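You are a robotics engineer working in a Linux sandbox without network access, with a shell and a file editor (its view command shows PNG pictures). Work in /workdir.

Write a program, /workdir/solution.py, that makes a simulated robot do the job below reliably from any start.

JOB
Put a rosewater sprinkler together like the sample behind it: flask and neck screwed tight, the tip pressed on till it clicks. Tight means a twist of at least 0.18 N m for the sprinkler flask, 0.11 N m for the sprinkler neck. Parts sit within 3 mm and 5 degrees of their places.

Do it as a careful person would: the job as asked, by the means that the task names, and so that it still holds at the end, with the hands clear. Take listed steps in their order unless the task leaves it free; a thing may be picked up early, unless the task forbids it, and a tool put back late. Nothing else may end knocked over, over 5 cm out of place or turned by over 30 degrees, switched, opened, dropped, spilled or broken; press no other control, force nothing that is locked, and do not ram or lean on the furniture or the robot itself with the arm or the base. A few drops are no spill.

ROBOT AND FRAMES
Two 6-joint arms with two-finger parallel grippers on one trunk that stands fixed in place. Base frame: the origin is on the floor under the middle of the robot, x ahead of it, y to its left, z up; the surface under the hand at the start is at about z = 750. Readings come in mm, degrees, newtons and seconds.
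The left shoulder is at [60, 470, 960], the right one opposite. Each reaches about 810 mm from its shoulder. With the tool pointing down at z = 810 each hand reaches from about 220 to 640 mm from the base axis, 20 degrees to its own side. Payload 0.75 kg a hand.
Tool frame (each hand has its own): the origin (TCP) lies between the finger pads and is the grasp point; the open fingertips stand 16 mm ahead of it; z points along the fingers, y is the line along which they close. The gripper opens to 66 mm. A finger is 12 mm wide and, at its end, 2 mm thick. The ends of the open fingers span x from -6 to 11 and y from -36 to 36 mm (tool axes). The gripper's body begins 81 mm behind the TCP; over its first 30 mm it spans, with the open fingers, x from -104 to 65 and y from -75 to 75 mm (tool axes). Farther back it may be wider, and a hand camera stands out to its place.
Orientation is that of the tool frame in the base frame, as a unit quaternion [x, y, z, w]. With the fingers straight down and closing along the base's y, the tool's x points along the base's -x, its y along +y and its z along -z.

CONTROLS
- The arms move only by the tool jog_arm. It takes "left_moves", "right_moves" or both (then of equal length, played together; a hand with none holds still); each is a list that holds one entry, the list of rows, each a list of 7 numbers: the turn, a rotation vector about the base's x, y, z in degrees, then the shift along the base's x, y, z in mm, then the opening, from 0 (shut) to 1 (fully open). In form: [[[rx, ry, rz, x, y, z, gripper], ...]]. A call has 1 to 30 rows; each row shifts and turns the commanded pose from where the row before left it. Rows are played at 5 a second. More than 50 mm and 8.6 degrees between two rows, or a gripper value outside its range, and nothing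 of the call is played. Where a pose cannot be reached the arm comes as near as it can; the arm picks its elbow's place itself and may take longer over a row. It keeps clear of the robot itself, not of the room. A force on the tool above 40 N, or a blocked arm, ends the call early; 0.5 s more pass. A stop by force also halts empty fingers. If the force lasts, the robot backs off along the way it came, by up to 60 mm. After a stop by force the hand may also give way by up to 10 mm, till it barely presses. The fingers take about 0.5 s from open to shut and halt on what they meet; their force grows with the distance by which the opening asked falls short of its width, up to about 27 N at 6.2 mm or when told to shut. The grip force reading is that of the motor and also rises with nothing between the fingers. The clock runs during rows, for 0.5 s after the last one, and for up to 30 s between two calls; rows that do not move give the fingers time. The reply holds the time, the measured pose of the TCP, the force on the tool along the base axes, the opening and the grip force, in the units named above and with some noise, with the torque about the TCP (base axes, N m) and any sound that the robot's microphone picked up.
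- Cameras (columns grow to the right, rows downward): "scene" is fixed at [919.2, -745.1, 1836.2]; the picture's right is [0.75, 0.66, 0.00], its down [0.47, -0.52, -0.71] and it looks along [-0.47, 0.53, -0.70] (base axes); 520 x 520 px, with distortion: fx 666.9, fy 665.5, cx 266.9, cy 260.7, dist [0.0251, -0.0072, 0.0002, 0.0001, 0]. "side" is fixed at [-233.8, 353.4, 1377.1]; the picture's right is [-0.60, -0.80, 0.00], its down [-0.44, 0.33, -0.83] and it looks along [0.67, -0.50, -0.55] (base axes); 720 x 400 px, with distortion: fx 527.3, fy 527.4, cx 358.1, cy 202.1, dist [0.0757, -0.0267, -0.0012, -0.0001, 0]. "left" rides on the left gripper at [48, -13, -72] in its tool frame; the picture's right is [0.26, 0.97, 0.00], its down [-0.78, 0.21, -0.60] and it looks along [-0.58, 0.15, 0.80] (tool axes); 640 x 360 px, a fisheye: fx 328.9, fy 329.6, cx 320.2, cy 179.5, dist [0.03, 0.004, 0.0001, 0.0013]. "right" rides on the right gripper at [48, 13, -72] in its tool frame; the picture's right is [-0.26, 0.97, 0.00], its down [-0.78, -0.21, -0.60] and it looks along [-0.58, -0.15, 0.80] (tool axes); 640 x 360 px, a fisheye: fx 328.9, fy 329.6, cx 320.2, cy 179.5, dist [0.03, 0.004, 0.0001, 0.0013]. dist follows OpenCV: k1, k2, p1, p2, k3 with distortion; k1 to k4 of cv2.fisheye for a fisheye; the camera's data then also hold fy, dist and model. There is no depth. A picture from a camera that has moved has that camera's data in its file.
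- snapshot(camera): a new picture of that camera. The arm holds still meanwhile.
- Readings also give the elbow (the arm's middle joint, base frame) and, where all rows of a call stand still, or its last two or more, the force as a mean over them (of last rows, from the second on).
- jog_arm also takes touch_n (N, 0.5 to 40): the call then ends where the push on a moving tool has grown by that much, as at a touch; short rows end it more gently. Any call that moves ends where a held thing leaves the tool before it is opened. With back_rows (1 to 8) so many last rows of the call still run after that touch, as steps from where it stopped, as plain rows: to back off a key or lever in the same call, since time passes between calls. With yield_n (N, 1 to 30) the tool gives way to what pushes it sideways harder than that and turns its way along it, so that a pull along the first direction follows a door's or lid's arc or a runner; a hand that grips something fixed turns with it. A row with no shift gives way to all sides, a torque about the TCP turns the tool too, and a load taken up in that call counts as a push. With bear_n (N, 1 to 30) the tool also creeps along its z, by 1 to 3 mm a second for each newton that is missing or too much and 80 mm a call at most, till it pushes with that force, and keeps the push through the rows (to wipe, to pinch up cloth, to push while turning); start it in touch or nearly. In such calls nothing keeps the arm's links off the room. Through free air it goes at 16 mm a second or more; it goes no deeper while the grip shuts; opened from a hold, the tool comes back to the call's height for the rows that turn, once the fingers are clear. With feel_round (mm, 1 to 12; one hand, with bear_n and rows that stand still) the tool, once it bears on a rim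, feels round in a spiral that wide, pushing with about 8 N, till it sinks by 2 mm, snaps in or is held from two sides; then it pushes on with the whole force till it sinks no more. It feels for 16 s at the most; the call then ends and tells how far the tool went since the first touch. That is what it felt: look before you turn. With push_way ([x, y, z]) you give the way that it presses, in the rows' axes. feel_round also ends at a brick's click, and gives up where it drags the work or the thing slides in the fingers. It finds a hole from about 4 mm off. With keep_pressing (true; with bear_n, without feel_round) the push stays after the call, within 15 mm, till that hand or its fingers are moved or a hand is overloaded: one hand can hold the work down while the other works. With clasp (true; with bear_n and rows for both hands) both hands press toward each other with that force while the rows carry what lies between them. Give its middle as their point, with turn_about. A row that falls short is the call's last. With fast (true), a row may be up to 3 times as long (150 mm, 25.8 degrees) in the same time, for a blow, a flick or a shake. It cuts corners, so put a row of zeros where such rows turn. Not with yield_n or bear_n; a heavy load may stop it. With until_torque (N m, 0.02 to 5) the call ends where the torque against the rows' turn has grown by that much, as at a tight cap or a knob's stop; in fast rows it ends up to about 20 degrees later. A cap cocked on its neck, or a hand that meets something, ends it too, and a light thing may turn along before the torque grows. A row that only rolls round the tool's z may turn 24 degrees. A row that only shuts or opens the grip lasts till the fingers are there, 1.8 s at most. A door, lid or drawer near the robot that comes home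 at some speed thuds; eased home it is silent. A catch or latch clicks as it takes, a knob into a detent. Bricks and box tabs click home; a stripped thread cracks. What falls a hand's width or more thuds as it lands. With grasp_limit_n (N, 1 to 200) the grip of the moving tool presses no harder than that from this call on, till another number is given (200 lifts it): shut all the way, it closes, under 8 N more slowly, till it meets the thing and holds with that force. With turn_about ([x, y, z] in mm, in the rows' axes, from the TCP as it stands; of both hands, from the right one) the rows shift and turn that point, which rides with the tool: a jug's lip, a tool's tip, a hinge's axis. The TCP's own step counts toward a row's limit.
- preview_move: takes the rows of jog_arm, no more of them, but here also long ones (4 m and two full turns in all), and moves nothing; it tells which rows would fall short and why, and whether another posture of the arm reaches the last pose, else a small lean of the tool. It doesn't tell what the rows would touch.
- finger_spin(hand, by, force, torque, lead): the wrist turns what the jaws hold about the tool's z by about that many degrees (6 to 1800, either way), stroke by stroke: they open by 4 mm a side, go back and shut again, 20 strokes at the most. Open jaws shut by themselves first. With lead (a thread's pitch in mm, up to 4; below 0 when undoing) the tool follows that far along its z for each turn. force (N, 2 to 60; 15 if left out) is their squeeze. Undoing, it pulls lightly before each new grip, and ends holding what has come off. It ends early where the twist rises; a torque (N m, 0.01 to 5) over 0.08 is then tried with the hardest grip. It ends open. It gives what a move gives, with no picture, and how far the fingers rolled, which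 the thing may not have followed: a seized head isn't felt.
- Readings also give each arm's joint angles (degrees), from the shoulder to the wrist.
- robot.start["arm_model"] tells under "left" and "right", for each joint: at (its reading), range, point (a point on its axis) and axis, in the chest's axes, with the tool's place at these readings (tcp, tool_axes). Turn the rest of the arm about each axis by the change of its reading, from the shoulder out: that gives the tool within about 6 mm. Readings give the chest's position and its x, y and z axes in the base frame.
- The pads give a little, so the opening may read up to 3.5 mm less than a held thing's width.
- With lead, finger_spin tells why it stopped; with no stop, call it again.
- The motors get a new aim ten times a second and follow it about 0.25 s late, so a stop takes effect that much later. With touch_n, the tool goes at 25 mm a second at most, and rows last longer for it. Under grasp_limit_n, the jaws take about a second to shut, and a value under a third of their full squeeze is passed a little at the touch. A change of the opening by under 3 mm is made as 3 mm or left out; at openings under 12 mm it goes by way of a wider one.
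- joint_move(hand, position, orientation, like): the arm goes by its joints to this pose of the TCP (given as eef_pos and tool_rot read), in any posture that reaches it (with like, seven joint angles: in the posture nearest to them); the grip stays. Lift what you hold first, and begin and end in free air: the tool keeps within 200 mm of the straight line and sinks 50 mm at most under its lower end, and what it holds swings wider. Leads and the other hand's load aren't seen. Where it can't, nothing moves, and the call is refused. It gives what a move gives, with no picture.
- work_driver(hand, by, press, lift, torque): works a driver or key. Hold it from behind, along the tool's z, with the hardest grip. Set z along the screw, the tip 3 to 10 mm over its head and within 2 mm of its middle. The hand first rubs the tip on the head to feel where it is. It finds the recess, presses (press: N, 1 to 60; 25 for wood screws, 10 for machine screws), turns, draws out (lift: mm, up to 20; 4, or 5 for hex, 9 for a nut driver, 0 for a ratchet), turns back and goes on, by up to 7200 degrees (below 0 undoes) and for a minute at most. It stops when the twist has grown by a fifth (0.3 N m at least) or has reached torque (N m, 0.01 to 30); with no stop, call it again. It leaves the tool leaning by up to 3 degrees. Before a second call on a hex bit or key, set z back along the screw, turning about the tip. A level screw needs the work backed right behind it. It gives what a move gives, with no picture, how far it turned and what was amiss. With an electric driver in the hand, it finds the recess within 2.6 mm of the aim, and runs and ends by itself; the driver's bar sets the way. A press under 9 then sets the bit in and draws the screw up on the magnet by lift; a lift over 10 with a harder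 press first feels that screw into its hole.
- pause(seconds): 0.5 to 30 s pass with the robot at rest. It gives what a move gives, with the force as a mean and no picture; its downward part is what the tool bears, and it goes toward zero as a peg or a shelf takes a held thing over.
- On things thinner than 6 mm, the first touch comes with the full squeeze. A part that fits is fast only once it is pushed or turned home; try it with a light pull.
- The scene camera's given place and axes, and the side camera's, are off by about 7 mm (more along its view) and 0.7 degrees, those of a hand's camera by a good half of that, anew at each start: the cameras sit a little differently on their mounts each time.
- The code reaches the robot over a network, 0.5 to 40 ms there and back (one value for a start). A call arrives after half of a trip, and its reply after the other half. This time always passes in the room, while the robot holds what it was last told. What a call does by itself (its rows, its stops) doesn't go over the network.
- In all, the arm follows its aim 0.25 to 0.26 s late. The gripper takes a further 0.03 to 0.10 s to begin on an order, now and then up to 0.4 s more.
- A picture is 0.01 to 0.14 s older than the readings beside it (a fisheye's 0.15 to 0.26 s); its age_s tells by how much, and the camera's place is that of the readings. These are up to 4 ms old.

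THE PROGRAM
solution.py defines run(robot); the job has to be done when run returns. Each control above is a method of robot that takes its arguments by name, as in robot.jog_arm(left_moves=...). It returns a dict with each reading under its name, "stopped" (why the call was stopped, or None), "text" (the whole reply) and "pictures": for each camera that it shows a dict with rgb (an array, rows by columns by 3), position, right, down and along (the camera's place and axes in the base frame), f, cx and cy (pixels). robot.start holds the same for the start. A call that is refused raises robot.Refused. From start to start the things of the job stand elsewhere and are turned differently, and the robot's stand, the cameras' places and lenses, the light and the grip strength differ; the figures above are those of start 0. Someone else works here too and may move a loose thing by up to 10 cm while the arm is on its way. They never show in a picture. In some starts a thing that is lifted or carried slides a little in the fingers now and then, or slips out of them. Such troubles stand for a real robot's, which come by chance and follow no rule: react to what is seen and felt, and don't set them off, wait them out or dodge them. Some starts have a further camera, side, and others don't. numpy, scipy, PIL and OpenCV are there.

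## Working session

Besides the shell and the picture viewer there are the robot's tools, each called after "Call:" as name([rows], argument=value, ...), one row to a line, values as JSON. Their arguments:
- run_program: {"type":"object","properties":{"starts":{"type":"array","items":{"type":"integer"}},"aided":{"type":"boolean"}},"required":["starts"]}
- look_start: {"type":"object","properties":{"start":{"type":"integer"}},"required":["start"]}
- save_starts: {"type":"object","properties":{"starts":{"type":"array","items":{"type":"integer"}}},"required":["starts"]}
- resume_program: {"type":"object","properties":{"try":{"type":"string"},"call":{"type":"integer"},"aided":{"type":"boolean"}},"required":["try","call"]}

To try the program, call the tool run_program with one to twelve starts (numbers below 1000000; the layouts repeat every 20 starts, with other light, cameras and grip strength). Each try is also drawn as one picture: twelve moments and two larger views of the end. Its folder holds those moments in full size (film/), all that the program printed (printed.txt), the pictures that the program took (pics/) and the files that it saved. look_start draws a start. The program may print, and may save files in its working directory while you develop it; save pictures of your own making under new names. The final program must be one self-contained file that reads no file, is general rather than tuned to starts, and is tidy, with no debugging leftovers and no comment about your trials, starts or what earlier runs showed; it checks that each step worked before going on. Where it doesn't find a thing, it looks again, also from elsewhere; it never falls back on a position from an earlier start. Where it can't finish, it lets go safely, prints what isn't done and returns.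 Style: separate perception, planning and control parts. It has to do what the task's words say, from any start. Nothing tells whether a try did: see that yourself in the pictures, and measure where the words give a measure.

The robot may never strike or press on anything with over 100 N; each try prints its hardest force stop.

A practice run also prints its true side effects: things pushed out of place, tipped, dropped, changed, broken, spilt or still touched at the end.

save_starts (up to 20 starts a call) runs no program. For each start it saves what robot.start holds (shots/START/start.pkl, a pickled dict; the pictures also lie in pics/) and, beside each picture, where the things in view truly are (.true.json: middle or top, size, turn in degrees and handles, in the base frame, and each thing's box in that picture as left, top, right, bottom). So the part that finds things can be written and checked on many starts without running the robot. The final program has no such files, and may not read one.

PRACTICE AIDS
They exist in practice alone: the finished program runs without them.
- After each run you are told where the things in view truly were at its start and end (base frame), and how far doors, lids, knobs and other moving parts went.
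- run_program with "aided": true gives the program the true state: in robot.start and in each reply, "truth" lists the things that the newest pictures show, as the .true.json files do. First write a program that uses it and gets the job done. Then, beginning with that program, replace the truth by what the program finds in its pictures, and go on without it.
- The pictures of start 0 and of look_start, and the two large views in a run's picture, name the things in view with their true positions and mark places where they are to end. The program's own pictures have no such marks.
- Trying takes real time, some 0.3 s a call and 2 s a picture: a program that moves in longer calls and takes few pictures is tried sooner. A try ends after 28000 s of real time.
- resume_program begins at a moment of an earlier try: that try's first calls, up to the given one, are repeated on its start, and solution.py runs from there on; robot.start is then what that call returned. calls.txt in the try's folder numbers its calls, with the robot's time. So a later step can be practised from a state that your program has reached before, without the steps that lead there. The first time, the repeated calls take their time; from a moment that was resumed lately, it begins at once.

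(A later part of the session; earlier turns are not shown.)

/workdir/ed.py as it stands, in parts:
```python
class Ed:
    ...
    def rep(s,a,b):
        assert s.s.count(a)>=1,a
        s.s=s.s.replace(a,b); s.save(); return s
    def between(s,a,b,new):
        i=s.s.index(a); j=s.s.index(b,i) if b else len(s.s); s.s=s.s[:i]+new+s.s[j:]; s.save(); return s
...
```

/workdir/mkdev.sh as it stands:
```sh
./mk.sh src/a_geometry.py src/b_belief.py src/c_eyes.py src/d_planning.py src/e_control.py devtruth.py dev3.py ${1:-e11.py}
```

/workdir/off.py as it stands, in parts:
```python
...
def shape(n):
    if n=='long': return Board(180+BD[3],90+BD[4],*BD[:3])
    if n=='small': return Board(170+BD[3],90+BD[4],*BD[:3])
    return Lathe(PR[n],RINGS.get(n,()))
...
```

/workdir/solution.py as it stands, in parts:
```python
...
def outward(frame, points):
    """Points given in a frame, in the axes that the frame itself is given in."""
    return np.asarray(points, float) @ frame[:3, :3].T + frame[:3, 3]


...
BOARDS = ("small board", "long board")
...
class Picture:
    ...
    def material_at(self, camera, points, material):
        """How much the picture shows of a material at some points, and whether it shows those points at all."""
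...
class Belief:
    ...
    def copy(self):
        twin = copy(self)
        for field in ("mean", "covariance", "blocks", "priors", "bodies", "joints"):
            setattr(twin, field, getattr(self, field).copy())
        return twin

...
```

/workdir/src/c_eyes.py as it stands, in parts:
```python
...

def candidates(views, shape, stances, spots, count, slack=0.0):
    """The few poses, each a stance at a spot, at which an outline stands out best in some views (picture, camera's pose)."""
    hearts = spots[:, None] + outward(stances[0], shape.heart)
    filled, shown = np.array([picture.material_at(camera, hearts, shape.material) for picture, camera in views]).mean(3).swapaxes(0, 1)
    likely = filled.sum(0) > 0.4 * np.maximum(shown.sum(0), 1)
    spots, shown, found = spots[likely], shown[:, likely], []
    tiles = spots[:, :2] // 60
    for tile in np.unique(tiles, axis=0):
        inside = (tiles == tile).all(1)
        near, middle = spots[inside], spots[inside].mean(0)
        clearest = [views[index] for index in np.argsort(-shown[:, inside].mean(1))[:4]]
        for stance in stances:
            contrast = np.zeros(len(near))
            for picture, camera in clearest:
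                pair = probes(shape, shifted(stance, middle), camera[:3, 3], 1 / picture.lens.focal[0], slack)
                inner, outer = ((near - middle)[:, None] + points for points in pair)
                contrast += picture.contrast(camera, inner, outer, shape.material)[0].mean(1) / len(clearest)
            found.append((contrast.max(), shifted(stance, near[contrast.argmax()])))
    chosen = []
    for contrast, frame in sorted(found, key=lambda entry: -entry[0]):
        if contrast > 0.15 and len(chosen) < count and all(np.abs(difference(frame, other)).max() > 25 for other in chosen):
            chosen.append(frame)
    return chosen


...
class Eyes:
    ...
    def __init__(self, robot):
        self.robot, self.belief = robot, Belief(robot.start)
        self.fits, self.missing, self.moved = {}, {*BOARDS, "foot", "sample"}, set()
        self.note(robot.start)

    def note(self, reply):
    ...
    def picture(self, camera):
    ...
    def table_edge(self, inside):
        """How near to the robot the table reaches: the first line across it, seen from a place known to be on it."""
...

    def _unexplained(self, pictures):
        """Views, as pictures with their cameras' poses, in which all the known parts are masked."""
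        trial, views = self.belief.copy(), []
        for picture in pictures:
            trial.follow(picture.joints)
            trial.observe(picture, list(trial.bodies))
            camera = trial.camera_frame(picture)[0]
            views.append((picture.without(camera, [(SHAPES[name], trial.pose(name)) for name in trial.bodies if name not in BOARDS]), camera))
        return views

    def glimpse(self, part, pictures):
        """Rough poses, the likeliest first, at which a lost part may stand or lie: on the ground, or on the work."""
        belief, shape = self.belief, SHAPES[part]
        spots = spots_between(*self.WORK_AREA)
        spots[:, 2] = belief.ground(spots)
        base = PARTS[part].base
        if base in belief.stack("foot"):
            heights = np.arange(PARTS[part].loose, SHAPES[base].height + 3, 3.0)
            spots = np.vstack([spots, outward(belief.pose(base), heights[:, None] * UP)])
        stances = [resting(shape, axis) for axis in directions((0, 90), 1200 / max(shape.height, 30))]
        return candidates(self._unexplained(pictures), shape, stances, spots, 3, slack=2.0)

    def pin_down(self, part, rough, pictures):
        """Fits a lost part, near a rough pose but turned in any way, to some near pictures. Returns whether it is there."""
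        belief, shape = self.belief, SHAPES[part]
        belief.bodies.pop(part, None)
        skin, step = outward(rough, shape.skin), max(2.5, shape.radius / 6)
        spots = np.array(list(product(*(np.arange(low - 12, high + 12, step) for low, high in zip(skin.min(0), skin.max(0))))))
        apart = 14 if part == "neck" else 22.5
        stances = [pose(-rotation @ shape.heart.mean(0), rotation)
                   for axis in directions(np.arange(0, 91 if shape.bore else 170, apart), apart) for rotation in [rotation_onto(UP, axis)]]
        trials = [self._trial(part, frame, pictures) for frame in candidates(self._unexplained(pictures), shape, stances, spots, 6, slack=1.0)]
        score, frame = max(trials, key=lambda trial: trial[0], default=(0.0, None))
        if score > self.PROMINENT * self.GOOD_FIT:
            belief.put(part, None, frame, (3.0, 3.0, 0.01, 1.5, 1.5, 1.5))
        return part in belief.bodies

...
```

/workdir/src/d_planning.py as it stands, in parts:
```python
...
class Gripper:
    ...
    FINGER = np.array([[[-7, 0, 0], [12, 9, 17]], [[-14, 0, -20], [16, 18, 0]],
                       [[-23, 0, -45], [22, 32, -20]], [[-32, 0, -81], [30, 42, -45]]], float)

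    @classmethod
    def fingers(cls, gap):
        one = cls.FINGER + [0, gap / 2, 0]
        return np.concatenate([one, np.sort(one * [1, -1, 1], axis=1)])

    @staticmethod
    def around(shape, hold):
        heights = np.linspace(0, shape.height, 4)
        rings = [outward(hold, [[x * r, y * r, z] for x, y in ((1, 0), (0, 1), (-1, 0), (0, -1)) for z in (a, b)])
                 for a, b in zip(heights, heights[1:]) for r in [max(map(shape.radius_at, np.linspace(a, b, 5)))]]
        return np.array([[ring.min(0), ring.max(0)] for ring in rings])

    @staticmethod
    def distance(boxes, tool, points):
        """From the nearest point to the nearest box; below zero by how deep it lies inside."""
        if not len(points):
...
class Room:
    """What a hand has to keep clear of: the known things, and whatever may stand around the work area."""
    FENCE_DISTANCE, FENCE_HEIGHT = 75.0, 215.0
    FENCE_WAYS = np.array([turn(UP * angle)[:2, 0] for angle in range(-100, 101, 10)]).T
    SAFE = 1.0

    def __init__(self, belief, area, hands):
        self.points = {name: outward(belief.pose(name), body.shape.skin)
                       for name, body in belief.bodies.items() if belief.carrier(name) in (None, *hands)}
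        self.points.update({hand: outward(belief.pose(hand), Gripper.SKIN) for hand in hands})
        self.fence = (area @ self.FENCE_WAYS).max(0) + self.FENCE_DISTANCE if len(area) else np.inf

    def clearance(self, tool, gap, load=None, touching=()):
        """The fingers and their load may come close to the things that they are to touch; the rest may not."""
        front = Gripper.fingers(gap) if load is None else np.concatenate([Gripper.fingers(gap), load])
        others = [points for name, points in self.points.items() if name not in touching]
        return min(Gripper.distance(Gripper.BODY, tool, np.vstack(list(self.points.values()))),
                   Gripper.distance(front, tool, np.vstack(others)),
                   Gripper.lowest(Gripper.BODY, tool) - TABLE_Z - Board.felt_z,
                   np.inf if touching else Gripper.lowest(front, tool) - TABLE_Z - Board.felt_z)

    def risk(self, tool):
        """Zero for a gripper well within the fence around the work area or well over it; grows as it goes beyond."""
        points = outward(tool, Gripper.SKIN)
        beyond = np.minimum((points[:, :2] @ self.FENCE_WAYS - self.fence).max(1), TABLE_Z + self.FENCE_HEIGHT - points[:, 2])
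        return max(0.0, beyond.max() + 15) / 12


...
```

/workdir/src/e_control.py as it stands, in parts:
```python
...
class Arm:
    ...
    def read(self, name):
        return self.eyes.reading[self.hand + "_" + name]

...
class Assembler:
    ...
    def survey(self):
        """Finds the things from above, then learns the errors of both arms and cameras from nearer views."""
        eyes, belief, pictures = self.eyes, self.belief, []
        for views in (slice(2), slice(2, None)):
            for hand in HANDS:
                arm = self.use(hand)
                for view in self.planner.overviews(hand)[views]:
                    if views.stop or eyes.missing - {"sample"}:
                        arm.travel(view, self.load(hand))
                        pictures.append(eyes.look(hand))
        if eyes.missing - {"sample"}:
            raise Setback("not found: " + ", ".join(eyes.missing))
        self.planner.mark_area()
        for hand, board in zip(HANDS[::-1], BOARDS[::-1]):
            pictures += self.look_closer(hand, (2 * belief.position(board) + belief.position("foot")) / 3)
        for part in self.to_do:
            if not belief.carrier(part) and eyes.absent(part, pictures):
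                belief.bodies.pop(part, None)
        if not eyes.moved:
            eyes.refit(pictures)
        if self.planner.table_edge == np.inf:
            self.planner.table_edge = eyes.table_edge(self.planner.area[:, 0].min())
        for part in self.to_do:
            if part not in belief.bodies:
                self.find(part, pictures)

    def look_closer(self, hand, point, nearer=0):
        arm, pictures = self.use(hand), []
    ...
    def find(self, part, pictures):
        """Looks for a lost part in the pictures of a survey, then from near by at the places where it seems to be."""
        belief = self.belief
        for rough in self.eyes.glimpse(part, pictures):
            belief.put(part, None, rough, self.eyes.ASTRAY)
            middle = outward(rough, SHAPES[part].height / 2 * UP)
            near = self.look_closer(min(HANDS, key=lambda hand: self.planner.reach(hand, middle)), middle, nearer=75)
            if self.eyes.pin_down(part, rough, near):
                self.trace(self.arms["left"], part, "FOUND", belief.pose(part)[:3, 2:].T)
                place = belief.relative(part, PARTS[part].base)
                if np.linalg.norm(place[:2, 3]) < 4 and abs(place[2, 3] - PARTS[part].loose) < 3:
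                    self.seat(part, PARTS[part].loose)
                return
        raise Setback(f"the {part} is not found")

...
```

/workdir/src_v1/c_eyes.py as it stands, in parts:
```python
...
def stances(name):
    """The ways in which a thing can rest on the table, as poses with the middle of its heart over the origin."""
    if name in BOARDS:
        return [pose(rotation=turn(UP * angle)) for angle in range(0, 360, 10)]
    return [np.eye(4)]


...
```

```bash
cd /workdir && cat mk.sh devtruth.py dev3.py e11.py e15.py sm.py ed.py; ls; ls runs runs/033*
```

```text
#!/bin/bash
cat "$@" > /workdir/solution.py


TRUTH_NAMES={'sprinkler foot':'foot','sprinkler flask':'flask','copper bead':'bead','green petal collar':'collar','sprinkler neck':'neck','pierced sprinkler tip':'tip','long peg board':'long board','small peg board':'small board','sample sprinkler':'sample','sample sign':'sign','water jug':'jug'}
def tdict(tr): return {TRUTH_NAMES.get(t['name'],t['name']):t for t in tr}
def seed_truth(B,T,sig=3.):
    for b in BOARDS:
        pegs=SHAPES[b].pegs; a,c=list(pegs)[0],list(pegs)[-1]; d=np.array(T[c]['centre'][:2])-T[a]['centre'][:2]
        B.put(b,None,pose([*T[b]['centre'][:2],TABLE_Z],turn(UP*np.degrees(np.arctan2(d[1],d[0])))),[.02,.02,2,sig,sig,.1])
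        for n,(u,z) in pegs.items(): B.put(n,b,pose([u,0,z]),[.3,.3,.01,.5,.5,.2])
    B.put('foot',None,pose([*T['foot']['centre'][:2],TABLE_Z]),[.02,.02,.01,sig,sig,.1])
def overlay(B,pic,rgb,sc=1,names=None):
    im=cv2.resize(rgb,None,fx=sc,fy=sc,interpolation=cv2.INTER_CUBIC); o=B.outline(pic,names or list(B.bodies))
    for uv in (o['pixel'] if o else []): cv2.circle(im,tuple(np.round(((uv+.5)*sc-.5)*8).astype(int)),5,(255,0,255),-1,cv2.LINE_AA,3)
    return im
np.set_printoptions(precision=2,suppress=True,linewidth=200)

import pickle,time,traceback,sys
LOG=open('dev.txt','w'); print0=print
def print(*a,**k): print0(*a,**k,file=LOG,flush=True); str(a[0]).startswith(('Set','!!','Not')) and print0(*a)
class Spy:
    """robot proxy that logs calls"""
    def __init__(s,robot): s.r=robot; s.start=robot.start; s.Refused=robot.Refused; s.log=[('start',{},robot.start)]; s.T=tdict(robot.start.get('truth',[])); s.rgb=None; s.A=None
    def __getattr__(s,name):
        def f(**k):
            r=getattr(s.r,name)(**k); s.log.append((name,k,{a:b for a,b in r.items() if a!='pictures'})); N=tdict(r.get('truth',[]))
            E=s.A.eyes.reading if name=='snapshot' else r
            for n,t in N.items():
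                if n in s.T and np.linalg.norm(np.subtract(t['centre'],s.T[n]['centre']))>4 and not s.A.belief.carrier(n):
                    d=[np.subtract(E[h+'_eef_pos'],s.T[n]['centre']).round() for h in HANDS]
                    print('   MOVED #%d'%(len(s.log)-1),n,s.T[n]['centre'],t['centre'],t['yaw']-s.T[n]['yaw'],t['tilt'],'hand',min(d,key=np.linalg.norm))
            s.T.update(N)
            if name=='snapshot': s.rgb=r['pictures'][k['camera']]['rgb']
            else:
                x=' | '.join(l for l in r['text'].split('\n') if not l.startswith(('left_','right_','clock','chest','left joints','right joints','stops so')))
                if x: print('   !#%d'%(len(s.log)-1),x[:260])
            return r
        return f
NPIC=[0]
def spy_on(robot):
    R=Spy(robot); look0=Eyes.look; seek0=Eyes.seek
    def seek(s,p,n):
        r=seek0(s,p,n); s.txt+=' [%s%s]'%(n[:4],'+' if r else '-'); return r
    def look(s,c):
        s.txt=''; pic=look0(s,c); NPIC[0]+=1; B=s.belief; held=[n for n,b in B.bodies.items() if b.parent==c]
        print('  look',NPIC[0],'#%d'%(len(R.log)-1),c[0],' '.join('%s:%.2f'%(k[:4],v[0]) for k,v in s.fits.items() if v[1]>20),s.txt,*['hold %s %s'%(B.relative(n,c)[:3,3],B.relative(n,c)[:2,2]*57.3) for n in held])
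        cv2.imwrite('o%02d.jpg'%NPIC[0],overlay(B,pic,R.rgb)[...,::-1]); return pic
    Eyes.look=look; Eyes.seek=seek
    def trace(s,arm,part,*x):
        B=s.belief; rel=B.relative(part,PARTS[part].base) if part!='foot' else B.pose(part); t=R.T.get(part); f=R.T.get('foot')
        print('    ',part,'#%d'%(len(R.log)-1),'rel',rel[:3,3],'tilt %.1f'%angle_between(rel[:3,2],UP),'z %.1f roll %.1f lag %.1f'%(arm.tool[2,3],arm.joints[5],arm.chain.solve(arm.command,arm.joints)[5]-arm.joints[5]),'F',arm.read('force'),'Tz',arm.read('torque')[2],'gap',arm.read('finger_gap'),*x,'' if t is None else 'T y%d t%d z%d fy%d'%(t['yaw'],t['tilt'],t['foot_top_z'][0],f['yaw']))
    Assembler.trace=trace
    for nm in('survey','take','move_foot','put_on','screw','press_home','withdraw'):
        def wrap(nm,f):
            def g(s,*a): print('==',nm,*[getattr(x,'hand',x) for x in a],'#%d'%(len(R.log)-1)); return f(s,*a)
            return g
        setattr(Assembler,nm,wrap(nm,getattr(Assembler,nm)))
    return R
def run(robot):
    R=spy_on(robot); A=R.A=Assembler(R); t=time.time()
    try: A.MOST_SETBACKS=4; A.assemble(); print('!! left:',A.to_do,'%.0fs'%(time.time()-t))
    except Exception: print('!!',traceback.format_exc())
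    finally: pickle.dump(R.log,open('log.pkl','wb'))
import random
def run(robot):
    """drop test: drops parts on purpose to practise the recovery"""
    R=spy_on(robot); A=R.A=Assembler(R); t=time.time(); rng=np.random.default_rng(int(abs(robot.start['left_eef_pos'][0])*10)); B=A.belief
    rec=[]; look1=Eyes.look
    def look(s,c):
        p=look1(s,c); p.rgb=R.rgb; return p
    Eyes.look=look
    def slim(p): q=copy(p); q.colour=q.materials=q.masked=None; return vars(q)
    g0=Eyes.glimpse; p0=Eyes.pin_down
    def state(s): return {k:v for k,v in vars(s.belief.copy()).items() if k not in('chains','bodies')},{n:(b.parent,b.place) for n,b in s.belief.bodies.items()}
    def keep(pics): return [dict(camera=p.camera,joints=p.joints,gaps=p.gaps,rgb=p.rgb) for p in pics]
    def glimpse(s,part,pics):
        t=time.time(); st=state(s); r=g0(s,part,pics); rec.append(('glimpse',part,st,keep(pics),R.T[part])); print('  glimpse',part,[(f[:3,3].round(),f[:3,2].round(1)) for f in r],'T',R.T[part]['centre'],R.T[part]['tilt'],'%.0fs'%(time.time()-t)); return r
    def pin(s,part,rough,pics):
        t=time.time(); st=state(s); r=p0(s,part,rough,pics); rec.append(('pin',part,st,keep(pics),R.T[part],rough)); print('  pin',part,r,r and (outward(B.pose(part),SHAPES[part].height/2*UP),angle_between(B.pose(part)[:3,2],UP)),'T',R.T[part]['centre'],R.T[part]['tilt'],'%.0fs'%(time.time()-t)); return r
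    Eyes.glimpse=glimpse; Eyes.pin_down=pin
    dropped=set(); take0=Assembler.take
    def take(s,part):
        take0(s,part)
        if part not in dropped and part in DROP:
            dropped.add(part); arm=s.arms[B.carrier(part)]; d=(B.position('foot')-B.position(part))*[1,1,0]
            arm.go(shifted(arm.tool,rng.uniform(5,25)*UP)); arm.go(shifted(arm.tool,unit(d)*rng.uniform(0,25)+[*rng.normal(0,4,2),0]),rest=1)
            arm.set_gap(66); arm.set_gap(66); print('!! dropped',part); raise Setback('dropped')
    Assembler.take=take
    try: A.MOST_SETBACKS=9; A.assemble(); print('!! left:',A.to_do,'%.0fs'%(time.time()-t))
    except Exception: print('!!',traceback.format_exc())
    finally: pickle.dump(R.log,open('log.pkl','wb')); pickle.dump(rec,open('rec.pkl','wb'))
DROP=list(PARTS)
import sys,re,glob
# compact summary of dev logs
for d in sorted(glob.glob(f'runs/{sys.argv[1]}_start*'),key=lambda x:int(x.split('start')[1])):
    L=open(d+'/dev.txt').read().split('\n'); out=[]; first={}; tw={}; tries={}; sec=None
    for l in L:
        if l.startswith('=='): sec=l.split()[1]
        m=re.match(r'     (\w+) #.*T y(-?\d+) t(\d+) z(\d+) fy(-?\d+)',l)
        if m:
            p=m[1]; y,t,z,fy=map(int,m.groups()[1:])
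            if sec=='put_on': first[p]=y-fy; tries[p]=tries.get(p,0)+1
            x=re.search(r'twist (-?[\d.]+)',l)
            if x: tw.setdefault(p,[]).append(float(x[1]))
            if 'FITTED' in l:
                s='%s n%d t%d z%d'%(p[:4],tries.get(p,0),t,z)
                if p in tw:
                    a=(first[p]-(y-fy)+180)%360-180
                    if p=='flask': fl=y-fy
                    s+=' %ddeg %.2f/%d'%(a,max(tw[p]),len(tw[p]))
                out.append(s)
        if 'MOVED' in l or l.startswith(('Set','!!')) or (l.startswith('   !') and 'snap' not in l): out.append('\n      '+l.strip()[:170]+'\n   ')
    print(d.split('start')[1],' | '.join(out).rstrip())
class Ed:
    def __init__(s,p): s.p='/workdir/'+p; s.s=open(s.p).read()
    def rep(s,a,b):
        assert s.s.count(a)>=1,a
        s.s=s.s.replace(a,b); s.save(); return s
    def between(s,a,b,new):
        i=s.s.index(a); j=s.s.index(b,i) if b else len(s.s); s.s=s.s[:i]+new+s.s[j:]; s.save(); return s
    def save(s): open(s.p,'w').write(s.s)
an1.py
an2.py
armfit.py
bundle.py
cam.py
col.py
dev2.py
dev3.py
devlib.py
devtruth.py
e1.py
e10.py
e11.py
e12.py
e13.py
e14.py
e15.py
e2.py
e3.py
e4.py
e5.py
e6.py
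e7.py
e8.py
e9.py
ed.py
fingerfit.py
fit004.pkl
fitset.py
fm_left.npy
fm_right.npy
jc.py
jl.py
kin.py
lg.py
mk.sh
mkdev.sh
off.py
ov.py
pics
prof.pkl
rect.py
runs
shapes.py
shots
sm.py
solution.py
src
src_v1
start0
t1.py
t10.py
t11.py
t12.py
t13.py
t14.py
t15.py
t16.py
t17.py
t18.py
t19.py
t2.py
t20.py
t3.py
t4.py
t5.py
t6.py
t7.py
t8.py
t9.py
tools.py
v
runs:
002_start0
003_start0
004_start0
005_start0
005_start2
005_start3
005_start5
006_start0
007_start0
008_start0
009_start0
010_start0
011_start0
012_start0
013_start0
014_start0
015_start0
016_start0
017_start0
018_start0
019_start0
020_start0
021_start0
022_start0
023_start0
023_start4
024_start4
025_start4
026_start4
026_start7
027_start1
027_start17
027_start4
028_start1
028_start2
028_start3
028_start4
029_start100
029_start101
029_start102
029_start103
029_start104
029_start105
029_start106
029_start107
029_start108
029_start109
030_start110
030_start111
030_start112
030_start113
030_start114
030_start115
030_start116
030_start117
030_start118
030_start119
031_start1
031_start3
032_start0
032_start4
032_start5
032_start6
032_start7
032_start8
033_start10
033_start11
033_start5
033_start9

runs/033_start10:
calls.txt
dev.txt
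film
film.png
log.pkl
o01.jpg
o02.jpg
o03.jpg
o04.jpg
o05.jpg
o06.jpg
o07.jpg
o08.jpg
o09.jpg
o10.jpg
o11.jpg
o12.jpg
o13.jpg
o14.jpg
o15.jpg
o16.jpg
o17.jpg
o18.jpg
o19.jpg
o20.jpg
o21.jpg
o22.jpg
o23.jpg
o24.jpg
o25.jpg
o26.jpg
o27.jpg
o28.jpg
o29.jpg
o30.jpg
o31.jpg
o32.jpg
o33.jpg
o34.jpg
o35.jpg
o36.jpg
o37.jpg
o38.jpg
o39.jpg
o40.jpg
o41.jpg
o42.jpg
o43.jpg
o44.jpg
o45.jpg
o46.jpg
o47.jpg
o48.jpg
o49.jpg
o50.jpg
o51.jpg
o52.jpg
o53.jpg
o54.jpg
o55.jpg
o56.jpg
o57.jpg
o58.jpg
o59.jpg
o60.jpg
o61.jpg
o62.jpg
o63.jpg
o64.jpg
o65.jpg
o66.jpg
o67.jpg
o68.jpg
o69.jpg
o70.jpg
o71.jpg
o72.jpg
o73.jpg
o74.jpg
o75.jpg
o76.jpg
o77.jpg
o78.jpg
o79.jpg
o80.jpg
o81.jpg
o82.jpg
pics
printed.txt
rec.pkl
solution.py

runs/033_start11:
calls.txt
dev.txt
film
film.png
log.pkl
o01.jpg
o02.jpg
o03.jpg
o04.jpg
o05.jpg
o06.jpg
o07.jpg
o08.jpg
o09.jpg
o10.jpg
o11.jpg
o12.jpg
o13.jpg
o14.jpg
o15.jpg
o16.jpg
o17.jpg
o18.jpg
o19.jpg
o20.jpg
o21.jpg
o22.jpg
o23.jpg
o24.jpg
o25.jpg
o26.jpg
o27.jpg
o28.jpg
o29.jpg
o30.jpg
o31.jpg
o32.jpg
o33.jpg
o34.jpg
o35.jpg
o36.jpg
o37.jpg
o38.jpg
o39.jpg
o40.jpg
o41.jpg
o42.jpg
o43.jpg
o44.jpg
o45.jpg
o46.jpg
o47.jpg
o48.jpg
o49.jpg
o50.jpg
o51.jpg
o52.jpg
o53.jpg
o54.jpg
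o55.jpg
o56.jpg
o57.jpg
o58.jpg
o59.jpg
o60.jpg
o61.jpg
o62.jpg
o63.jpg
o64.jpg
o65.jpg
o66.jpg
o67.jpg
o68.jpg
o69.jpg
o70.jpg
o71.jpg
o72.jpg
o73.jpg
o74.jpg
o75.jpg
o76.jpg
o77.jpg
o78.jpg
o79.jpg
o80.jpg
o81.jpg
o82.jpg
o83.jpg
o84.jpg
o85.jpg
o86.jpg
o87.jpg
o88.jpg
o89.jpg
o90.jpg
o91.jpg
o92.jpg
pics
printed.txt
rec.pkl
solution.py

runs/033_start5:
calls.txt
dev.txt
film
film.png
log.pkl
o01.jpg
o02.jpg
o03.jpg
o04.jpg
o05.jpg
o06.jpg
o07.jpg
o08.jpg
o09.jpg
o10.jpg
o100.jpg
o101.jpg
o102.jpg
o103.jpg
o104.jpg
o105.jpg
o106.jpg
o107.jpg
o108.jpg
o109.jpg
o11.jpg
o110.jpg
o111.jpg
o112.jpg
o113.jpg
o114.jpg
o115.jpg
o116.jpg
o117.jpg
o118.jpg
o119.jpg
o12.jpg
o120.jpg
o121.jpg
o122.jpg
o123.jpg
o124.jpg
o125.jpg
o126.jpg
o127.jpg
o128.jpg
o129.jpg
o13.jpg
o130.jpg
o131.jpg
o132.jpg
o133.jpg
o134.jpg
o135.jpg
o136.jpg
o14.jpg
o15.jpg
o16.jpg
o17.jpg
o18.jpg
o19.jpg
o20.jpg
o21.jpg
o22.jpg
o23.jpg
o24.jpg
o25.jpg
o26.jpg
o27.jpg
o28.jpg
o29.jpg
o30.jpg
o31.jpg
o32.jpg
o33.jpg
o34.jpg
o35.jpg
o36.jpg
o37.jpg
o38.jpg
o39.jpg
o40.jpg
o41.jpg
o42.jpg
o43.jpg
o44.jpg
o45.jpg
o46.jpg
o47.jpg
o48.jpg
o49.jpg
o50.jpg
o51.jpg
o52.jpg
o53.jpg
o54.jpg
o55.jpg
o56.jpg
o57.jpg
o58.jpg
o59.jpg
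o60.jpg
o61.jpg
o62.jpg
o63.jpg
o64.jpg
o65.jpg
o66.jpg
o67.jpg
o68.jpg
o69.jpg
o70.jpg
o71.jpg
o72.jpg
o73.jpg
o74.jpg
o75.jpg
o76.jpg
o77.jpg
o78.jpg
o79.jpg
o80.jpg
o81.jpg
o82.jpg
o83.jpg
o84.jpg
o85.jpg
o86.jpg
o87.jpg
o88.jpg
o89.jpg
o90.jpg
o91.jpg
o92.jpg
o93.jpg
o94.jpg
o95.jpg
o96.jpg
o97.jpg
o98.jpg
o99.jpg
pics
printed.txt
rec.pkl
solution.py

runs/033_start9:
calls.txt
dev.txt
film
film.png
log.pkl
o01.jpg
o02.jpg
o03.jpg
o04.jpg
o05.jpg
o06.jpg
o07.jpg
o08.jpg
o09.jpg
o10.jpg
o100.jpg
o101.jpg
o102.jpg
o103.jpg
o11.jpg
o12.jpg
o13.jpg
o14.jpg
o15.jpg
o16.jpg
o17.jpg
o18.jpg
o19.jpg
o20.jpg
o21.jpg
o22.jpg
o23.jpg
o24.jpg
o25.jpg
o26.jpg
o27.jpg
o28.jpg
o29.jpg
o30.jpg
o31.jpg
o32.jpg
o33.jpg
o34.jpg
o35.jpg
o36.jpg
o37.jpg
o38.jpg
o39.jpg
o40.jpg
o41.jpg
o42.jpg
o43.jpg
o44.jpg
o45.jpg
o46.jpg
o47.jpg
o48.jpg
o49.jpg
o50.jpg
o51.jpg
o52.jpg
o53.jpg
o54.jpg
o55.jpg
o56.jpg
o57.jpg
o58.jpg
o59.jpg
o60.jpg
o61.jpg
o62.jpg
o63.jpg
o64.jpg
o65.jpg
o66.jpg
o67.jpg
o68.jpg
o69.jpg
o70.jpg
o71.jpg
o72.jpg
o73.jpg
o74.jpg
o75.jpg
o76.jpg
o77.jpg
o78.jpg
o79.jpg
o80.jpg
o81.jpg
o82.jpg
o83.jpg
o84.jpg
o85.jpg
o86.jpg
o87.jpg
o88.jpg
o89.jpg
o90.jpg
o91.jpg
o92.jpg
o93.jpg
o94.jpg
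o95.jpg
o96.jpg
o97.jpg
o98.jpg
o99.jpg
pics
printed.txt
rec.pkl
solution.py
```

```bash
cd /workdir && cat t20.py | head -50; grep -h -E "glimpse|pin |dropped|Setback" runs/033_start*/dev.txt | cut -c1-260
```

```text
for f in('src/a_geometry.py','src/b_belief.py','src/c_eyes.py','src/d_planning.py','devtruth.py'): exec(open(f).read())
from tools import *
for s in range(20):
    S=load(s); T=tdict(list(truth(s).values())); B=Belief(S); seed_truth(B,T); P=Planner(B); P.mark_area(); R=P.room()
    c=np.array(T['jug']['centre'][:2]); ring=np.vstack([c+60*np.array([[np.cos(a),np.sin(a)] for a in np.arange(0,6.28,.1)]),np.array(T['jug']['handles'][0][:2])])
    print(s,'%d'%((ring@R.FENCE_WAYS-R.fence).max(1).min()+75),end='; ')
Setback: the right arm was stopped: stopped in row 7 (right hand): the held thing left the tool; the commanded pose is now the measured one.
  glimpse bead [(array([ 392., -223.,  776.]), array([0.8, 0.6, 0. ])), (array([ 404., -215.,  776.]), array([-0.8, -0.6,  0. ])), (array([ 405., -216.,  776.]), array([-1.,  0.,  0.]))] T [399.0, -214.0, 777.0] 0 6s
  pin bead True (array([ 402.23, -217.62,  777.21]), np.float64(2.124490004277451)) T [399.0, -214.0, 777.0] 0 13s
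!! dropped bead
Setback: dropped.
  glimpse bead [(array([ 389., -207.,  761.]), array([0., 0., 1.])), (array([ 392., -208.,  776.]), array([-0.8,  0.6,  0. ])), (array([ 380., -203.,  776.]), array([ 0.8, -0.6,  0. ]))] T [386.0, -201.0, 773.0] 33 5s
  pin bead True (array([ 388.85, -205.75,  774.01]), np.float64(35.71045806030482)) T [386.0, -201.0, 773.0] 33 11s
!! dropped flask
Setback: dropped.
  glimpse flask [(array([680.,  52., 779.]), array([ 0.8, -0.6,  0. ])), (array([739., -31., 779.]), array([-0.2,  1. ,  0. ])), (array([659., -95., 779.]), array([ 0.8, -0.6,  0. ]))] T [286.0, 214.0, 26.0] 108 5s
!! dropped bead
Setback: dropped.
  glimpse bead [(array([ 747., -249.,  765.]), array([-1.,  0.,  0.])), (array([ 733., -252.,  765.]), array([1., 0., 0.])), (array([ 746., -243.,  750.]), array([0., 0., 1.]))] T [419.0, -59.0, 775.0] 49 5s
  pin bead True (array([ 753.27, -252.96,  756.45]), np.float64(41.15266217868434)) T [419.0, -59.0, 775.0] 49 3s
Setback: no grip for the bead is in reach.
Setback: no grip for the bead is in reach.
Setback: no grip for the bead is in reach.
Setback: no grip for the bead is in reach.
Setback: no grip for the bead is in reach.
Setback: no grip for the bead is in reach.
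Setback: no grip for the bead is in reach.
Setback: no grip for the bead is in reach.
!! dropped bead
Setback: dropped.
  glimpse bead [(array([ 443., -165.,  761.]), array([0., 0., 1.])), (array([746., -84., 750.]), array([0., 0., 1.])), (array([ 437., -163.,  776.]), array([-0.8,  0.6,  0. ]))] T [434.0, -156.0, 769.0] 0 5s
  pin bead True (array([ 440.18, -161.95,  769.44]), np.float64(1.078417934770475)) T [434.0, -156.0, 769.0] 0 16s
!! dropped flask
Setback: dropped.
  glimpse flask [(array([599., 194., 779.]), array([0.8, 0.6, 0. ])), (array([641., 184., 779.]), array([-0.4,  0.9,  0. ])), (array([592., 208., 779.]), array([1. , 0.2, 0. ]))] T [617.0, 235.0, 776.0] 108 10s
  pin flask True (array([623.52, 231.15, 776.07]), np.float64(108.13317697305308)) T [617.0, 235.0, 776.0] 108 18s
Setback: the left arm was stopped: stopped in row 9 (left hand): the held thing left the tool; the commanded pose is now the measured one.
  glimpse flask [(array([664., 164., 779.]), array([ 1. , -0.2,  0. ])), (array([674., 137., 779.]), array([0.8, 0.6, 0. ])), (array([664., 151., 779.]), array([1. , 0.2, 0. ]))] T [708.0, 159.0, 781.0] 78 7s
  pin flask True (array([698.89, 160.94, 791.54]), np.float64(15.418387207571447)) T [708.0, 159.0, 781.0] 78 7s
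Setback: no grip for the flask is in reach.
Setback: no grip for the flask is in reach.
Setback: no grip for the flask is in reach.
Setback: no grip for the flask is in reach.
Setback: no grip for the flask is in reach.
Setback: no grip for the flask is in reach.
!! dropped bead
Setback: dropped.
  glimpse bead [(array([398., -58., 776.]), array([-0.8,  0.6,  0. ])), (array([386., -50., 776.]), array([ 0.8, -0.6,  0. ])), (array([394., -61., 776.]), array([-0.3,  1. ,  0. ]))] T [390.0, -51.0, 775.0] 53 4s
  pin bead True (array([391.72, -52.18, 775.06]), np.float64(54.880843665979135)) T [390.0, -51.0, 775.0] 53 16s
Setback: no grip for the bead is in reach.
Setback: no grip for the bead is in reach.
Setback: no grip for the bead is in reach.
Setback: no grip for the bead is in reach.
Setback: no grip for the bead is in reach.
Setback: no grip for the bead is in reach.
Setback: no grip for the bead is in reach.
Setback: no grip for the bead is in reach.
```

```bash
cd /workdir && cat > p1.py <<'EOF'
from ed import Ed
e=Ed('src/c_eyes.py')
e.between('def candidates(','    tiles = spots','''def filling(views, shape, stance, spots):
    """How much of a shape's material some views (picture, camera's pose) show at each spot, and how well each view shows it."""
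    hearts = spots[:, None] + outward(stance, shape.heart)
    filled, shown = np.array([picture.material_at(camera, hearts, shape.material) for picture, camera in views]).mean(3).swapaxes(0, 1)
    return filled.sum(0) / np.maximum(shown.sum(0), 1), shown


def candidates(views, shape, stances, spots, count, slack=0.0):
    """The few poses, each a stance at a spot, at which an outline stands out best in some views."""
    filled, shown = filling(views, shape, stances[0], spots)
    spots, shown, found = spots[filled > 0.4], shown[:, filled > 0.4], []
''')
e.rep('''        self.fits, self.missing, self.moved = {}, {*BOARDS, "foot", "sample"}, set()
''','''        self.fits, self.missing, self.moved = {}, {*BOARDS, "foot", "sample"}, set()
        self.first_survey = None
''')
e.rep('''    def _unexplained(self, pictures):
''','''    @staticmethod
    def _unexplained(belief, pictures):
''')
e.rep('trial, views = self.belief.copy(), []','trial, views = belief.copy(), []')
e.rep('''        return candidates(self._unexplained(pictures), shape, stances, spots, 3, slack=2.0)''',
'''        if self.first_survey:
            spots = spots[filling(self._unexplained(*self.first_survey), shape, stances[0], spots)[0] < 0.25]
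        return candidates(self._unexplained(belief, pictures), shape, stances, spots, 3, slack=2.0)''')
e.rep('candidates(self._unexplained(pictures), shape, stances, spots, 6, slack=1.0)','candidates(self._unexplained(belief, pictures), shape, stances, spots, 6, slack=1.0)')
e=Ed('src/d_planning.py'); e.rep('FENCE_DISTANCE, FENCE_HEIGHT = 75.0','FENCE_DISTANCE, FENCE_HEIGHT = 68.0')
e=Ed('src/e_control.py')
e.rep('''        if self.planner.table_edge == np.inf:
            self.planner.table_edge = eyes.table_edge(self.planner.area[:, 0].min())
        for part in self.to_do:
            if part not in belief.bodies:
                self.find(part, pictures)
''','''        if self.planner.table_edge == np.inf:
            self.planner.table_edge = eyes.table_edge(self.planner.area[:, 0].min())
        for part in self.to_do:
            if part not in belief.bodies:
                self.find(part, pictures)
        eyes.first_survey = eyes.first_survey or (belief.copy(), pictures)
''')
e.rep('''            if self.eyes.pin_down(part, rough, near):''','''            belief.bodies.pop(part)
            if near and self.eyes.pin_down(part, rough, near):''')
Ed('src/c_eyes.py').rep('''        belief.bodies.pop(part, None)
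        skin, step''','''        skin, step''')
EOF
python p1.py && ./mkdev.sh && python -c "exec(open('solution.py').read())" && rm -f dev.txt; export OMP_NUM_THREADS=1; cat t8.py | head -30; nproc; free -g
```

```text
import time,sys
for f in('src/a_geometry.py','src/b_belief.py','src/c_eyes.py','src/d_planning.py','devtruth.py'): exec(open(f).read())
from tools import *
class Fake:
    def snapshot(s,camera): return s.r
for s in (map(int,sys.argv[1:]) if sys.argv[1:] else range(20)):
    S=load(s); T=tdict(list(truth(s).values())); F=Fake(); F.start=F.r=S; E=Eyes(F); B=E.belief; seed_truth(B,T); P=Planner(B); P.mark_area(); t=time.time()
    B.put('sample',None,pose([*T['sample']['centre'][:2],750]),[.1]*6); P.table_edge=E.table_edge(P.area[:,0].min()); seed_truth(B,T)
    if s==8: B.put('foot',None,pose([569,88,750]),[.1]*6); P.mark_area()
    way=P.slide(); t1=time.time()-t
    if way is None: print(s,'no site'); continue
    site=way[1]; out='%2d edge %d move %3d+%3d site %d,%d L%d R%d'%(s,P.table_edge,np.linalg.norm(way[0]-B.position('foot')),np.linalg.norm(site-way[0]),*site[:2],P.reach('left',site),P.reach('right',site))
    for n,p in PARTS.items():
        bottom=site if n=='foot' else B.position(p.base)+p.loose*UP
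        g=P.grip(n,bottom); out+=' | %s '%n[:4]+('%s%2d/%4d %.1f'%(g[1][0],angle_between(g[2][:,2],-UP)+.5,(bearing(g[2][:,1])-90-P.heading(g[1],B.position(n))+180)%360-180,g[0]) if g else 'NONE')
        B.put(n,p.base,pose(site if n=='foot' else p.home*UP),[.1]*6)
    print(out,'%.1f %.1fs'%(t1,time.time()-t))
1
               total        used        free      shared  buff/cache   available
Mem:               3           0           3           0           0           3
Swap:              0           0           0
```

Call:
run_program(starts=[0,2,5,7,8,9,11,12], aided=true)

```text
start 0: the program ran to its end; ended at 811 s after 510 calls; force stops 0; side effects: none; picture: runs/034_start0/film.png
truly, at the start (base frame, mm): sprinkler foot middle [413.0, 57.0, 783.0], turned 80.0 degrees; copper bead middle [344.0, -173.0, 777.0], turned 89.0 degrees; green petal collar middle [376.0, 181.0, 775.0], turned 82.0 degrees; sprinkler flask middle [388.0, 270.0, 808.0], turned 82.0 degrees; sprinkler neck middle [343.0, -233.0, 811.0], turned 89.0 degrees; pierced sprinkler tip middle [344.0, -113.0, 776.0], turned 89.0 degrees; long peg board middle [344.0, -173.0, 764.0], turned -91.0 degrees; sample sign middle [511.0, 54.0, 769.0], turned -65.0 degrees; water jug middle [400.0, -400.0, 855.0], turned -70.0 degrees; small peg board middle [382.0, 226.0, 764.0], turned -98.0 degrees; sample sprinkler middle [674.0, 107.0, 879.0], turned 65.0 degrees
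truly, at the end (base frame, mm): sprinkler foot middle [351.0, 54.0, 783.0], turned 107.0 degrees; copper bead middle [351.0, 54.0, 799.0], turned -140.0 degrees; green petal collar middle [351.0, 54.0, 883.0], turned 39.0 degrees; sprinkler flask middle [351.0, 54.0, 852.0], turned 71.0 degrees; sprinkler neck middle [351.0, 54.0, 938.0], turned -154.0 degrees; pierced sprinkler tip middle [352.0, 54.0, 993.0], turned 95.0 degrees; water jug middle [400.0, -400.0, 855.0], turned -70.0 degrees; small peg board middle [381.0, 226.0, 764.0], turned -98.0 degrees; long peg board middle [343.0, -173.0, 764.0], turned -91.0 degrees
!! left: [] 548s

start 2: the program ran to its end; ended at 1106 s after 671 calls; force stops 0; side effects: none; picture: runs/034_start2/film.png
truly, at the start (base frame, mm): sprinkler foot middle [459.0, 79.0, 783.0], turned 96.0 degrees; copper bead middle [368.0, -118.0, 777.0], turned 116.0 degrees; green petal collar middle [406.0, 200.0, 775.0], turned 77.0 degrees; sprinkler flask middle [427.0, 287.0, 808.0], turned 77.0 degrees; sprinkler neck middle [395.0, -172.0, 811.0], turned 116.0 degrees; pierced sprinkler tip middle [341.0, -64.0, 776.0], turned 116.0 degrees; long peg board middle [368.0, -118.0, 764.0], turned -64.0 degrees; water jug middle [400.0, -350.0, 855.0], turned -70.0 degrees; small peg board middle [417.0, 244.0, 764.0], turned -103.0 degrees; sample sprinkler middle [592.0, 290.0, 879.0], turned 84.0 degrees; sample sign middle [534.0, 130.0, 769.0], turned -80.0 degrees
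truly, at the end (base frame, mm): sprinkler foot middle [361.0, 95.0, 783.0], turned 56.0 degrees; copper bead middle [361.0, 94.0, 799.0], turned 99.0 degrees; green petal collar middle [360.0, 95.0, 883.0], turned -64.0 degrees; sprinkler flask middle [361.0, 95.0, 852.0], turned 31.0 degrees; sprinkler neck middle [361.0, 95.0, 938.0], turned -124.0 degrees; pierced sprinkler tip middle [361.0, 94.0, 993.0], turned 127.0 degrees; water jug middle [400.0, -350.0, 855.0], turned -70.0 degrees; small peg board middle [416.0, 244.0, 764.0], turned -103.0 degrees; long peg board middle [367.0, -116.0, 764.0], turned -63.0 degrees; sample sprinkler middle [592.0, 290.0, 879.0], turned 84.0 degrees
Setback: the foot has been moved.
Setback: the left arm was stopped: stopped in row 5 (left hand): the held thing left the tool; the commanded pose is now the measured one.
!! left: [] 729s

start 5: the program ran to its end; ended at 442 s after 178 calls; force stops 0; side effects: none; picture: runs/034_start5/film.png
truly, at the start (base frame, mm): sprinkler foot middle [413.0, -7.0, 783.0], turned 55.0 degrees; copper bead middle [452.0, -173.0, 777.0], turned 100.0 degrees; green petal collar middle [454.0, 113.0, 775.0], turned 87.0 degrees; sprinkler flask middle [458.0, 203.0, 808.0], turned 87.0 degrees; sprinkler neck middle [462.0, -232.0, 811.0], turned 100.0 degrees; pierced sprinkler tip middle [442.0, -114.0, 776.0], turned 100.0 degrees; long peg board middle [452.0, -173.0, 764.0], turned -80.0 degrees; water jug middle [400.0, -450.0, 855.0], turned -70.0 degrees; small peg board middle [456.0, 158.0, 764.0], turned -93.0 degrees; sample sign middle [548.0, 106.0, 769.0], turned -83.0 degrees; sample sprinkler middle [652.0, 87.0, 879.0], turned 67.0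 degrees
truly, at the end (base frame, mm): sprinkler foot middle [339.0, -39.0, 783.0], turned 60.0 degrees; copper bead middle [338.0, -38.0, 799.0], turned -140.0 degrees; green petal collar middle [453.0, 114.0, 775.0], turned 88.0 degrees; sprinkler flask middle [466.0, 429.0, 777.0], turned -98.0 degrees; sprinkler neck middle [462.0, -232.0, 811.0], turned 100.0 degrees; pierced sprinkler tip middle [442.0, -114.0, 776.0], turned 100.0 degrees; water jug middle [400.0, -450.0, 855.0], turned -70.0 degrees; small peg board middle [454.0, 159.0, 764.0], turned -92.0 degrees; long peg board middle [452.0, -173.0, 764.0], turned -80.0 degrees; sample sign middle [548.0, 106.0, 769.0], turned -83.0 degrees
Setback: the flask is not where it was.
Setback: the collar is not found.
Setback: the collar is not found.
Setback: the left arm was stopped: stopped in row 18 (left hand): the held thing left the tool; the commanded pose is now the measured one.
!! left: ['flask', 'collar', 'neck', 'tip'] 296s

start 7: the program ran to its end; ended at 786 s after 496 calls; force stops 0; side effects: none; picture: runs/034_start7/film.png
truly, at the start (base frame, mm): sprinkler foot middle [410.0, 49.0, 783.0], turned 68.0 degrees; copper bead middle [347.0, -108.0, 777.0], turned 93.0 degrees; green petal collar middle [324.0, 192.0, 775.0], turned 98.0 degrees; sprinkler flask middle [312.0, 281.0, 808.0], turned 98.0 degrees; sprinkler neck middle [350.0, -168.0, 811.0], turned 93.0 degrees; pierced sprinkler tip middle [344.0, -48.0, 776.0], turned 93.0 degrees; long peg board middle [347.0, -108.0, 764.0], turned -87.0 degrees; small peg board middle [318.0, 237.0, 764.0], turned -82.0 degrees; sample sprinkler middle [518.0, 255.0, 879.0], turned 94.0 degrees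; water jug middle [350.0, -400.0, 855.0], turned -70.0 degrees; sample sign middle [547.0, 79.0, 769.0], turned -111.0 degrees
truly, at the end (base frame, mm): sprinkler foot middle [316.0, 65.0, 783.0], turned 91.0 degrees; copper bead middle [317.0, 65.0, 799.0], turned 89.0 degrees; green petal collar middle [317.0, 66.0, 883.0], turned 57.0 degrees; sprinkler flask middle [316.0, 65.0, 852.0], turned 66.0 degrees; sprinkler neck middle [316.0, 65.0, 938.0], turned -131.0 degrees; pierced sprinkler tip middle [316.0, 65.0, 993.0], turned 80.0 degrees; water jug middle [350.0, -400.0, 855.0], turned -70.0 degrees; small peg board middle [317.0, 239.0, 764.0], turned -82.0 degrees; sample sprinkler middle [518.0, 255.0, 879.0], turned 94.0 degrees; long peg board middle [346.0, -108.0, 764.0], turned -88.0 degrees
!! left: [] 534s

start 8: the program ran to its end; ended at 823 s after 532 calls; force stops 0; side effects: none; picture: runs/034_start8/film.png
truly, at the start (base frame, mm): sprinkler foot middle [569.0, 9.0, 783.0], turned 86.0 degrees; copper bead middle [518.0, -178.0, 777.0], turned 128.0 degrees; green petal collar middle [447.0, 102.0, 775.0], turned 95.0 degrees; sprinkler flask middle [440.0, 192.0, 808.0], turned 95.0 degrees; sprinkler neck middle [555.0, -225.0, 811.0], turned 128.0 degrees; pierced sprinkler tip middle [480.0, -131.0, 776.0], turned 128.0 degrees; small peg board middle [443.0, 147.0, 764.0], turned -85.0 degrees; long peg board middle [518.0, -178.0, 764.0], turned -52.0 degrees; water jug middle [500.0, -450.0, 855.0], turned -70.0 degrees; sample sign middle [676.0, 41.0, 769.0], turned -82.0 degrees; sample sprinkler middle [736.0, 165.0, 879.0], turned 76.0 degrees
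truly, at the end (base frame, mm): sprinkler foot middle [410.0, -69.0, 783.0], turned 40.0 degrees; copper bead middle [410.0, -69.0, 799.0], turned 173.0 degrees; green petal collar middle [410.0, -69.0, 883.0], turned 51.0 degrees; sprinkler flask middle [410.0, -69.0, 852.0], turned -23.0 degrees; sprinkler neck middle [410.0, -69.0, 938.0], turned 25.0 degrees; pierced sprinkler tip middle [410.0, -69.0, 993.0], turned 57.0 degrees; water jug middle [500.0, -450.0, 855.0], turned -70.0 degrees; small peg board middle [442.0, 148.0, 764.0], turned -85.0 degrees; long peg board middle [515.0, -179.0, 764.0], turned -53.0 degrees
!! left: [] 525s

start 9: the program ran to its end; ended at 526 s after 194 calls; force stops 0; side effects: none; picture: runs/034_start9/film.png
truly, at the start (base frame, mm): sprinkler foot middle [402.0, 141.0, 783.0], turned 70.0 degrees; copper bead middle [401.0, -61.0, 777.0], turned 81.0 degrees; green petal collar middle [391.0, 270.0, 775.0], turned 92.0 degrees; sprinkler flask middle [389.0, 360.0, 808.0], turned 92.0 degrees; sprinkler neck middle [391.0, -120.0, 811.0], turned 81.0 degrees; pierced sprinkler tip middle [410.0, -1.0, 776.0], turned 81.0 degrees; long peg board middle [401.0, -61.0, 764.0], turned -99.0 degrees; water jug middle [350.0, -300.0, 855.0], turned -70.0 degrees; sample sprinkler middle [573.0, 327.0, 879.0], turned 113.0 degrees; small peg board middle [390.0, 315.0, 764.0], turned -88.0 degrees; sample sign middle [526.0, 193.0, 769.0], turned -104.0 degrees; red and green broom middle [715.0, 29.0, 774.0], turned 16.0 degrees; white paper wrapper middle [671.0, 322.0, 751.0], its own corners [[675.0, 297.0, 750.0], [694.0, 333.0, 750.0], [667.0, 347.0, 750.0], [649.0, 312.0, 750.0]],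 100% lying open; black oil bottle middle [563.0, 616.0, 772.0], turned 58.0 degrees; lid middle [521.0, 643.0, 772.0], turned 58.0 degrees
truly, at the end (base frame, mm): sprinkler foot middle [307.0, 65.0, 783.0], turned 16.0 degrees; copper bead middle [284.0, 443.0, 769.0], turned 158.0 degrees; green petal collar middle [391.0, 270.0, 775.0], turned 92.0 degrees; sprinkler flask middle [389.0, 360.0, 808.0], turned 92.0 degrees; sprinkler neck middle [391.0, -120.0, 811.0], turned 81.0 degrees; pierced sprinkler tip middle [410.0, -1.0, 776.0], turned 81.0 degrees; water jug middle [350.0, -300.0, 855.0], turned -70.0 degrees; small peg board middle [390.0, 315.0, 764.0], turned -88.0 degrees; sample sign middle [526.0, 193.0, 769.0], turned -104.0 degrees; sample sprinkler middle [573.0, 327.0, 879.0], turned 113.0 degrees; long peg board middle [401.0, -61.0, 764.0], turned -99.0 degrees
Setback: the bead is not where it was.
Setback: the bead is not where it was.
Setback: the bead is not where it was.
Setback: the left arm was stopped: stopped in row 20 (left hand): the held thing left the tool; the commanded pose is now the measured one.
!! left: ['bead', 'flask', 'collar', 'neck', 'tip'] 379s

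start 11: the program ran to its end; ended at 802 s after 501 calls; force stops 0; side effects: none; picture: runs/034_start11/film.png
truly, at the start (base frame, mm): sprinkler foot middle [465.0, 100.0, 783.0], turned 82.0 degrees; copper bead middle [422.0, -73.0, 777.0], turned 76.0 degrees; green petal collar middle [411.0, 231.0, 775.0], turned 99.0 degrees; sprinkler flask middle [397.0, 320.0, 808.0], turned 99.0 degrees; sprinkler neck middle [408.0, -131.0, 811.0], turned 76.0 degrees; pierced sprinkler tip middle [436.0, -14.0, 776.0], turned 76.0 degrees; small peg board middle [404.0, 276.0, 764.0], turned -81.0 degrees; sample sign middle [526.0, 301.0, 769.0], turned -53.0 degrees; water jug middle [450.0, -300.0, 855.0], turned -70.0 degrees; long peg board middle [422.0, -73.0, 764.0], turned -104.0 degrees; sample sprinkler middle [735.0, 232.0, 879.0], turned 127.0 degrees; white paper wrapper middle [771.0, 322.0, 751.0], its own corners [[775.0, 297.0, 750.0], [794.0, 332.0, 750.0], [767.0, 347.0, 750.0], [749.0, 311.0, 750.0]], 100% lying open; red and green broom middle [815.0, 29.0, 774.0], turned 16.0 degrees
truly, at the end (base frame, mm): sprinkler foot middle [364.0, 83.0, 783.0], turned 115.0 degrees; copper bead middle [365.0, 83.0, 799.0], turned -169.0 degrees; green petal collar middle [364.0, 82.0, 883.0], turned 81.0 degrees; sprinkler flask middle [364.0, 83.0, 852.0], turned 73.0 degrees; sprinkler neck middle [364.0, 83.0, 938.0], turned 50.0 degrees; pierced sprinkler tip middle [365.0, 82.0, 993.0], turned 87.0 degrees; water jug middle [450.0, -300.0, 855.0], turned -70.0 degrees; small peg board middle [404.0, 276.0, 764.0], turned -81.0 degrees; sample sign middle [526.0, 301.0, 769.0], turned -53.0 degrees; long peg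 board middle [422.0, -73.0, 764.0], turned -104.0 degrees
!! left: [] 521s

start 12: the program ran to its end; ended at 957 s after 464 calls; force stops 0; side effects: sp neck is still touched; sp neck does not stay where it was left; picture: runs/034_start12/film.png
truly, at the start (base frame, mm): sprinkler foot middle [447.0, 109.0, 783.0], turned 72.0 degrees; copper bead middle [399.0, -76.0, 777.0], turned 102.0 degrees; green petal collar middle [331.0, 132.0, 775.0], turned 93.0 degrees; sprinkler flask middle [326.0, 222.0, 808.0], turned 93.0 degrees; sprinkler neck middle [411.0, -135.0, 811.0], turned 102.0 degrees; pierced sprinkler tip middle [386.0, -18.0, 776.0], turned 102.0 degrees; long peg board middle [399.0, -76.0, 764.0], turned -78.0 degrees; water jug middle [400.0, -300.0, 855.0], turned -70.0 degrees; small peg board middle [328.0, 177.0, 764.0], turned -87.0 degrees; sample sign middle [472.0, 297.0, 769.0], turned -65.0 degrees; sample sprinkler middle [636.0, 330.0, 879.0], turned 123.0 degrees
truly, at the end (base frame, mm): sprinkler foot middle [445.0, 110.0, 783.0], turned 71.0 degrees; copper bead middle [445.0, 111.0, 799.0], turned 133.0 degrees; green petal collar middle [445.0, 110.0, 883.0], turned 81.0 degrees; sprinkler flask middle [445.0, 110.0, 852.0], turned 33.0 degrees; sprinkler neck middle [447.0, 108.0, 961.0], turned 124.0 degrees; pierced sprinkler tip middle [382.0, -14.0, 776.0], turned 99.0 degrees; long peg board middle [395.0, -73.0, 764.0], turned -78.0 degrees; small peg board middle [327.0, 177.0, 764.0], turned -86.0 degrees; sample sign middle [472.0, 297.0, 769.0], turned -65.0 degrees; water jug middle [400.0, -300.0, 855.0], turned -70.0 degrees; sample sprinkler middle [636.0, 330.0, 879.0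], turned 123.0 degrees; white paper wrapper middle [721.0, 322.0, 751.0], its own corners [[725.0, 297.0, 750.0], [744.0, 332.0, 750.0], [717.0, 347.0, 750.0], [699.0, 311.0, 750.0]], 100% lying open; red and green broom middle [765.0, 29.0, 774.0], turned 16.0 degrees
Setback: the left arm was stopped: stopped in row 14 (left hand): the held thing left the tool; the commanded pose is now the measured one.
Setback: the left arm was stopped: stopped in row 13 (left hand): the held thing left the tool; the commanded pose is now the measured one.
Setback: the neck is not where it was.
Setback: the neck is not where it was.
!! left: ['neck', 'tip'] 602s
```

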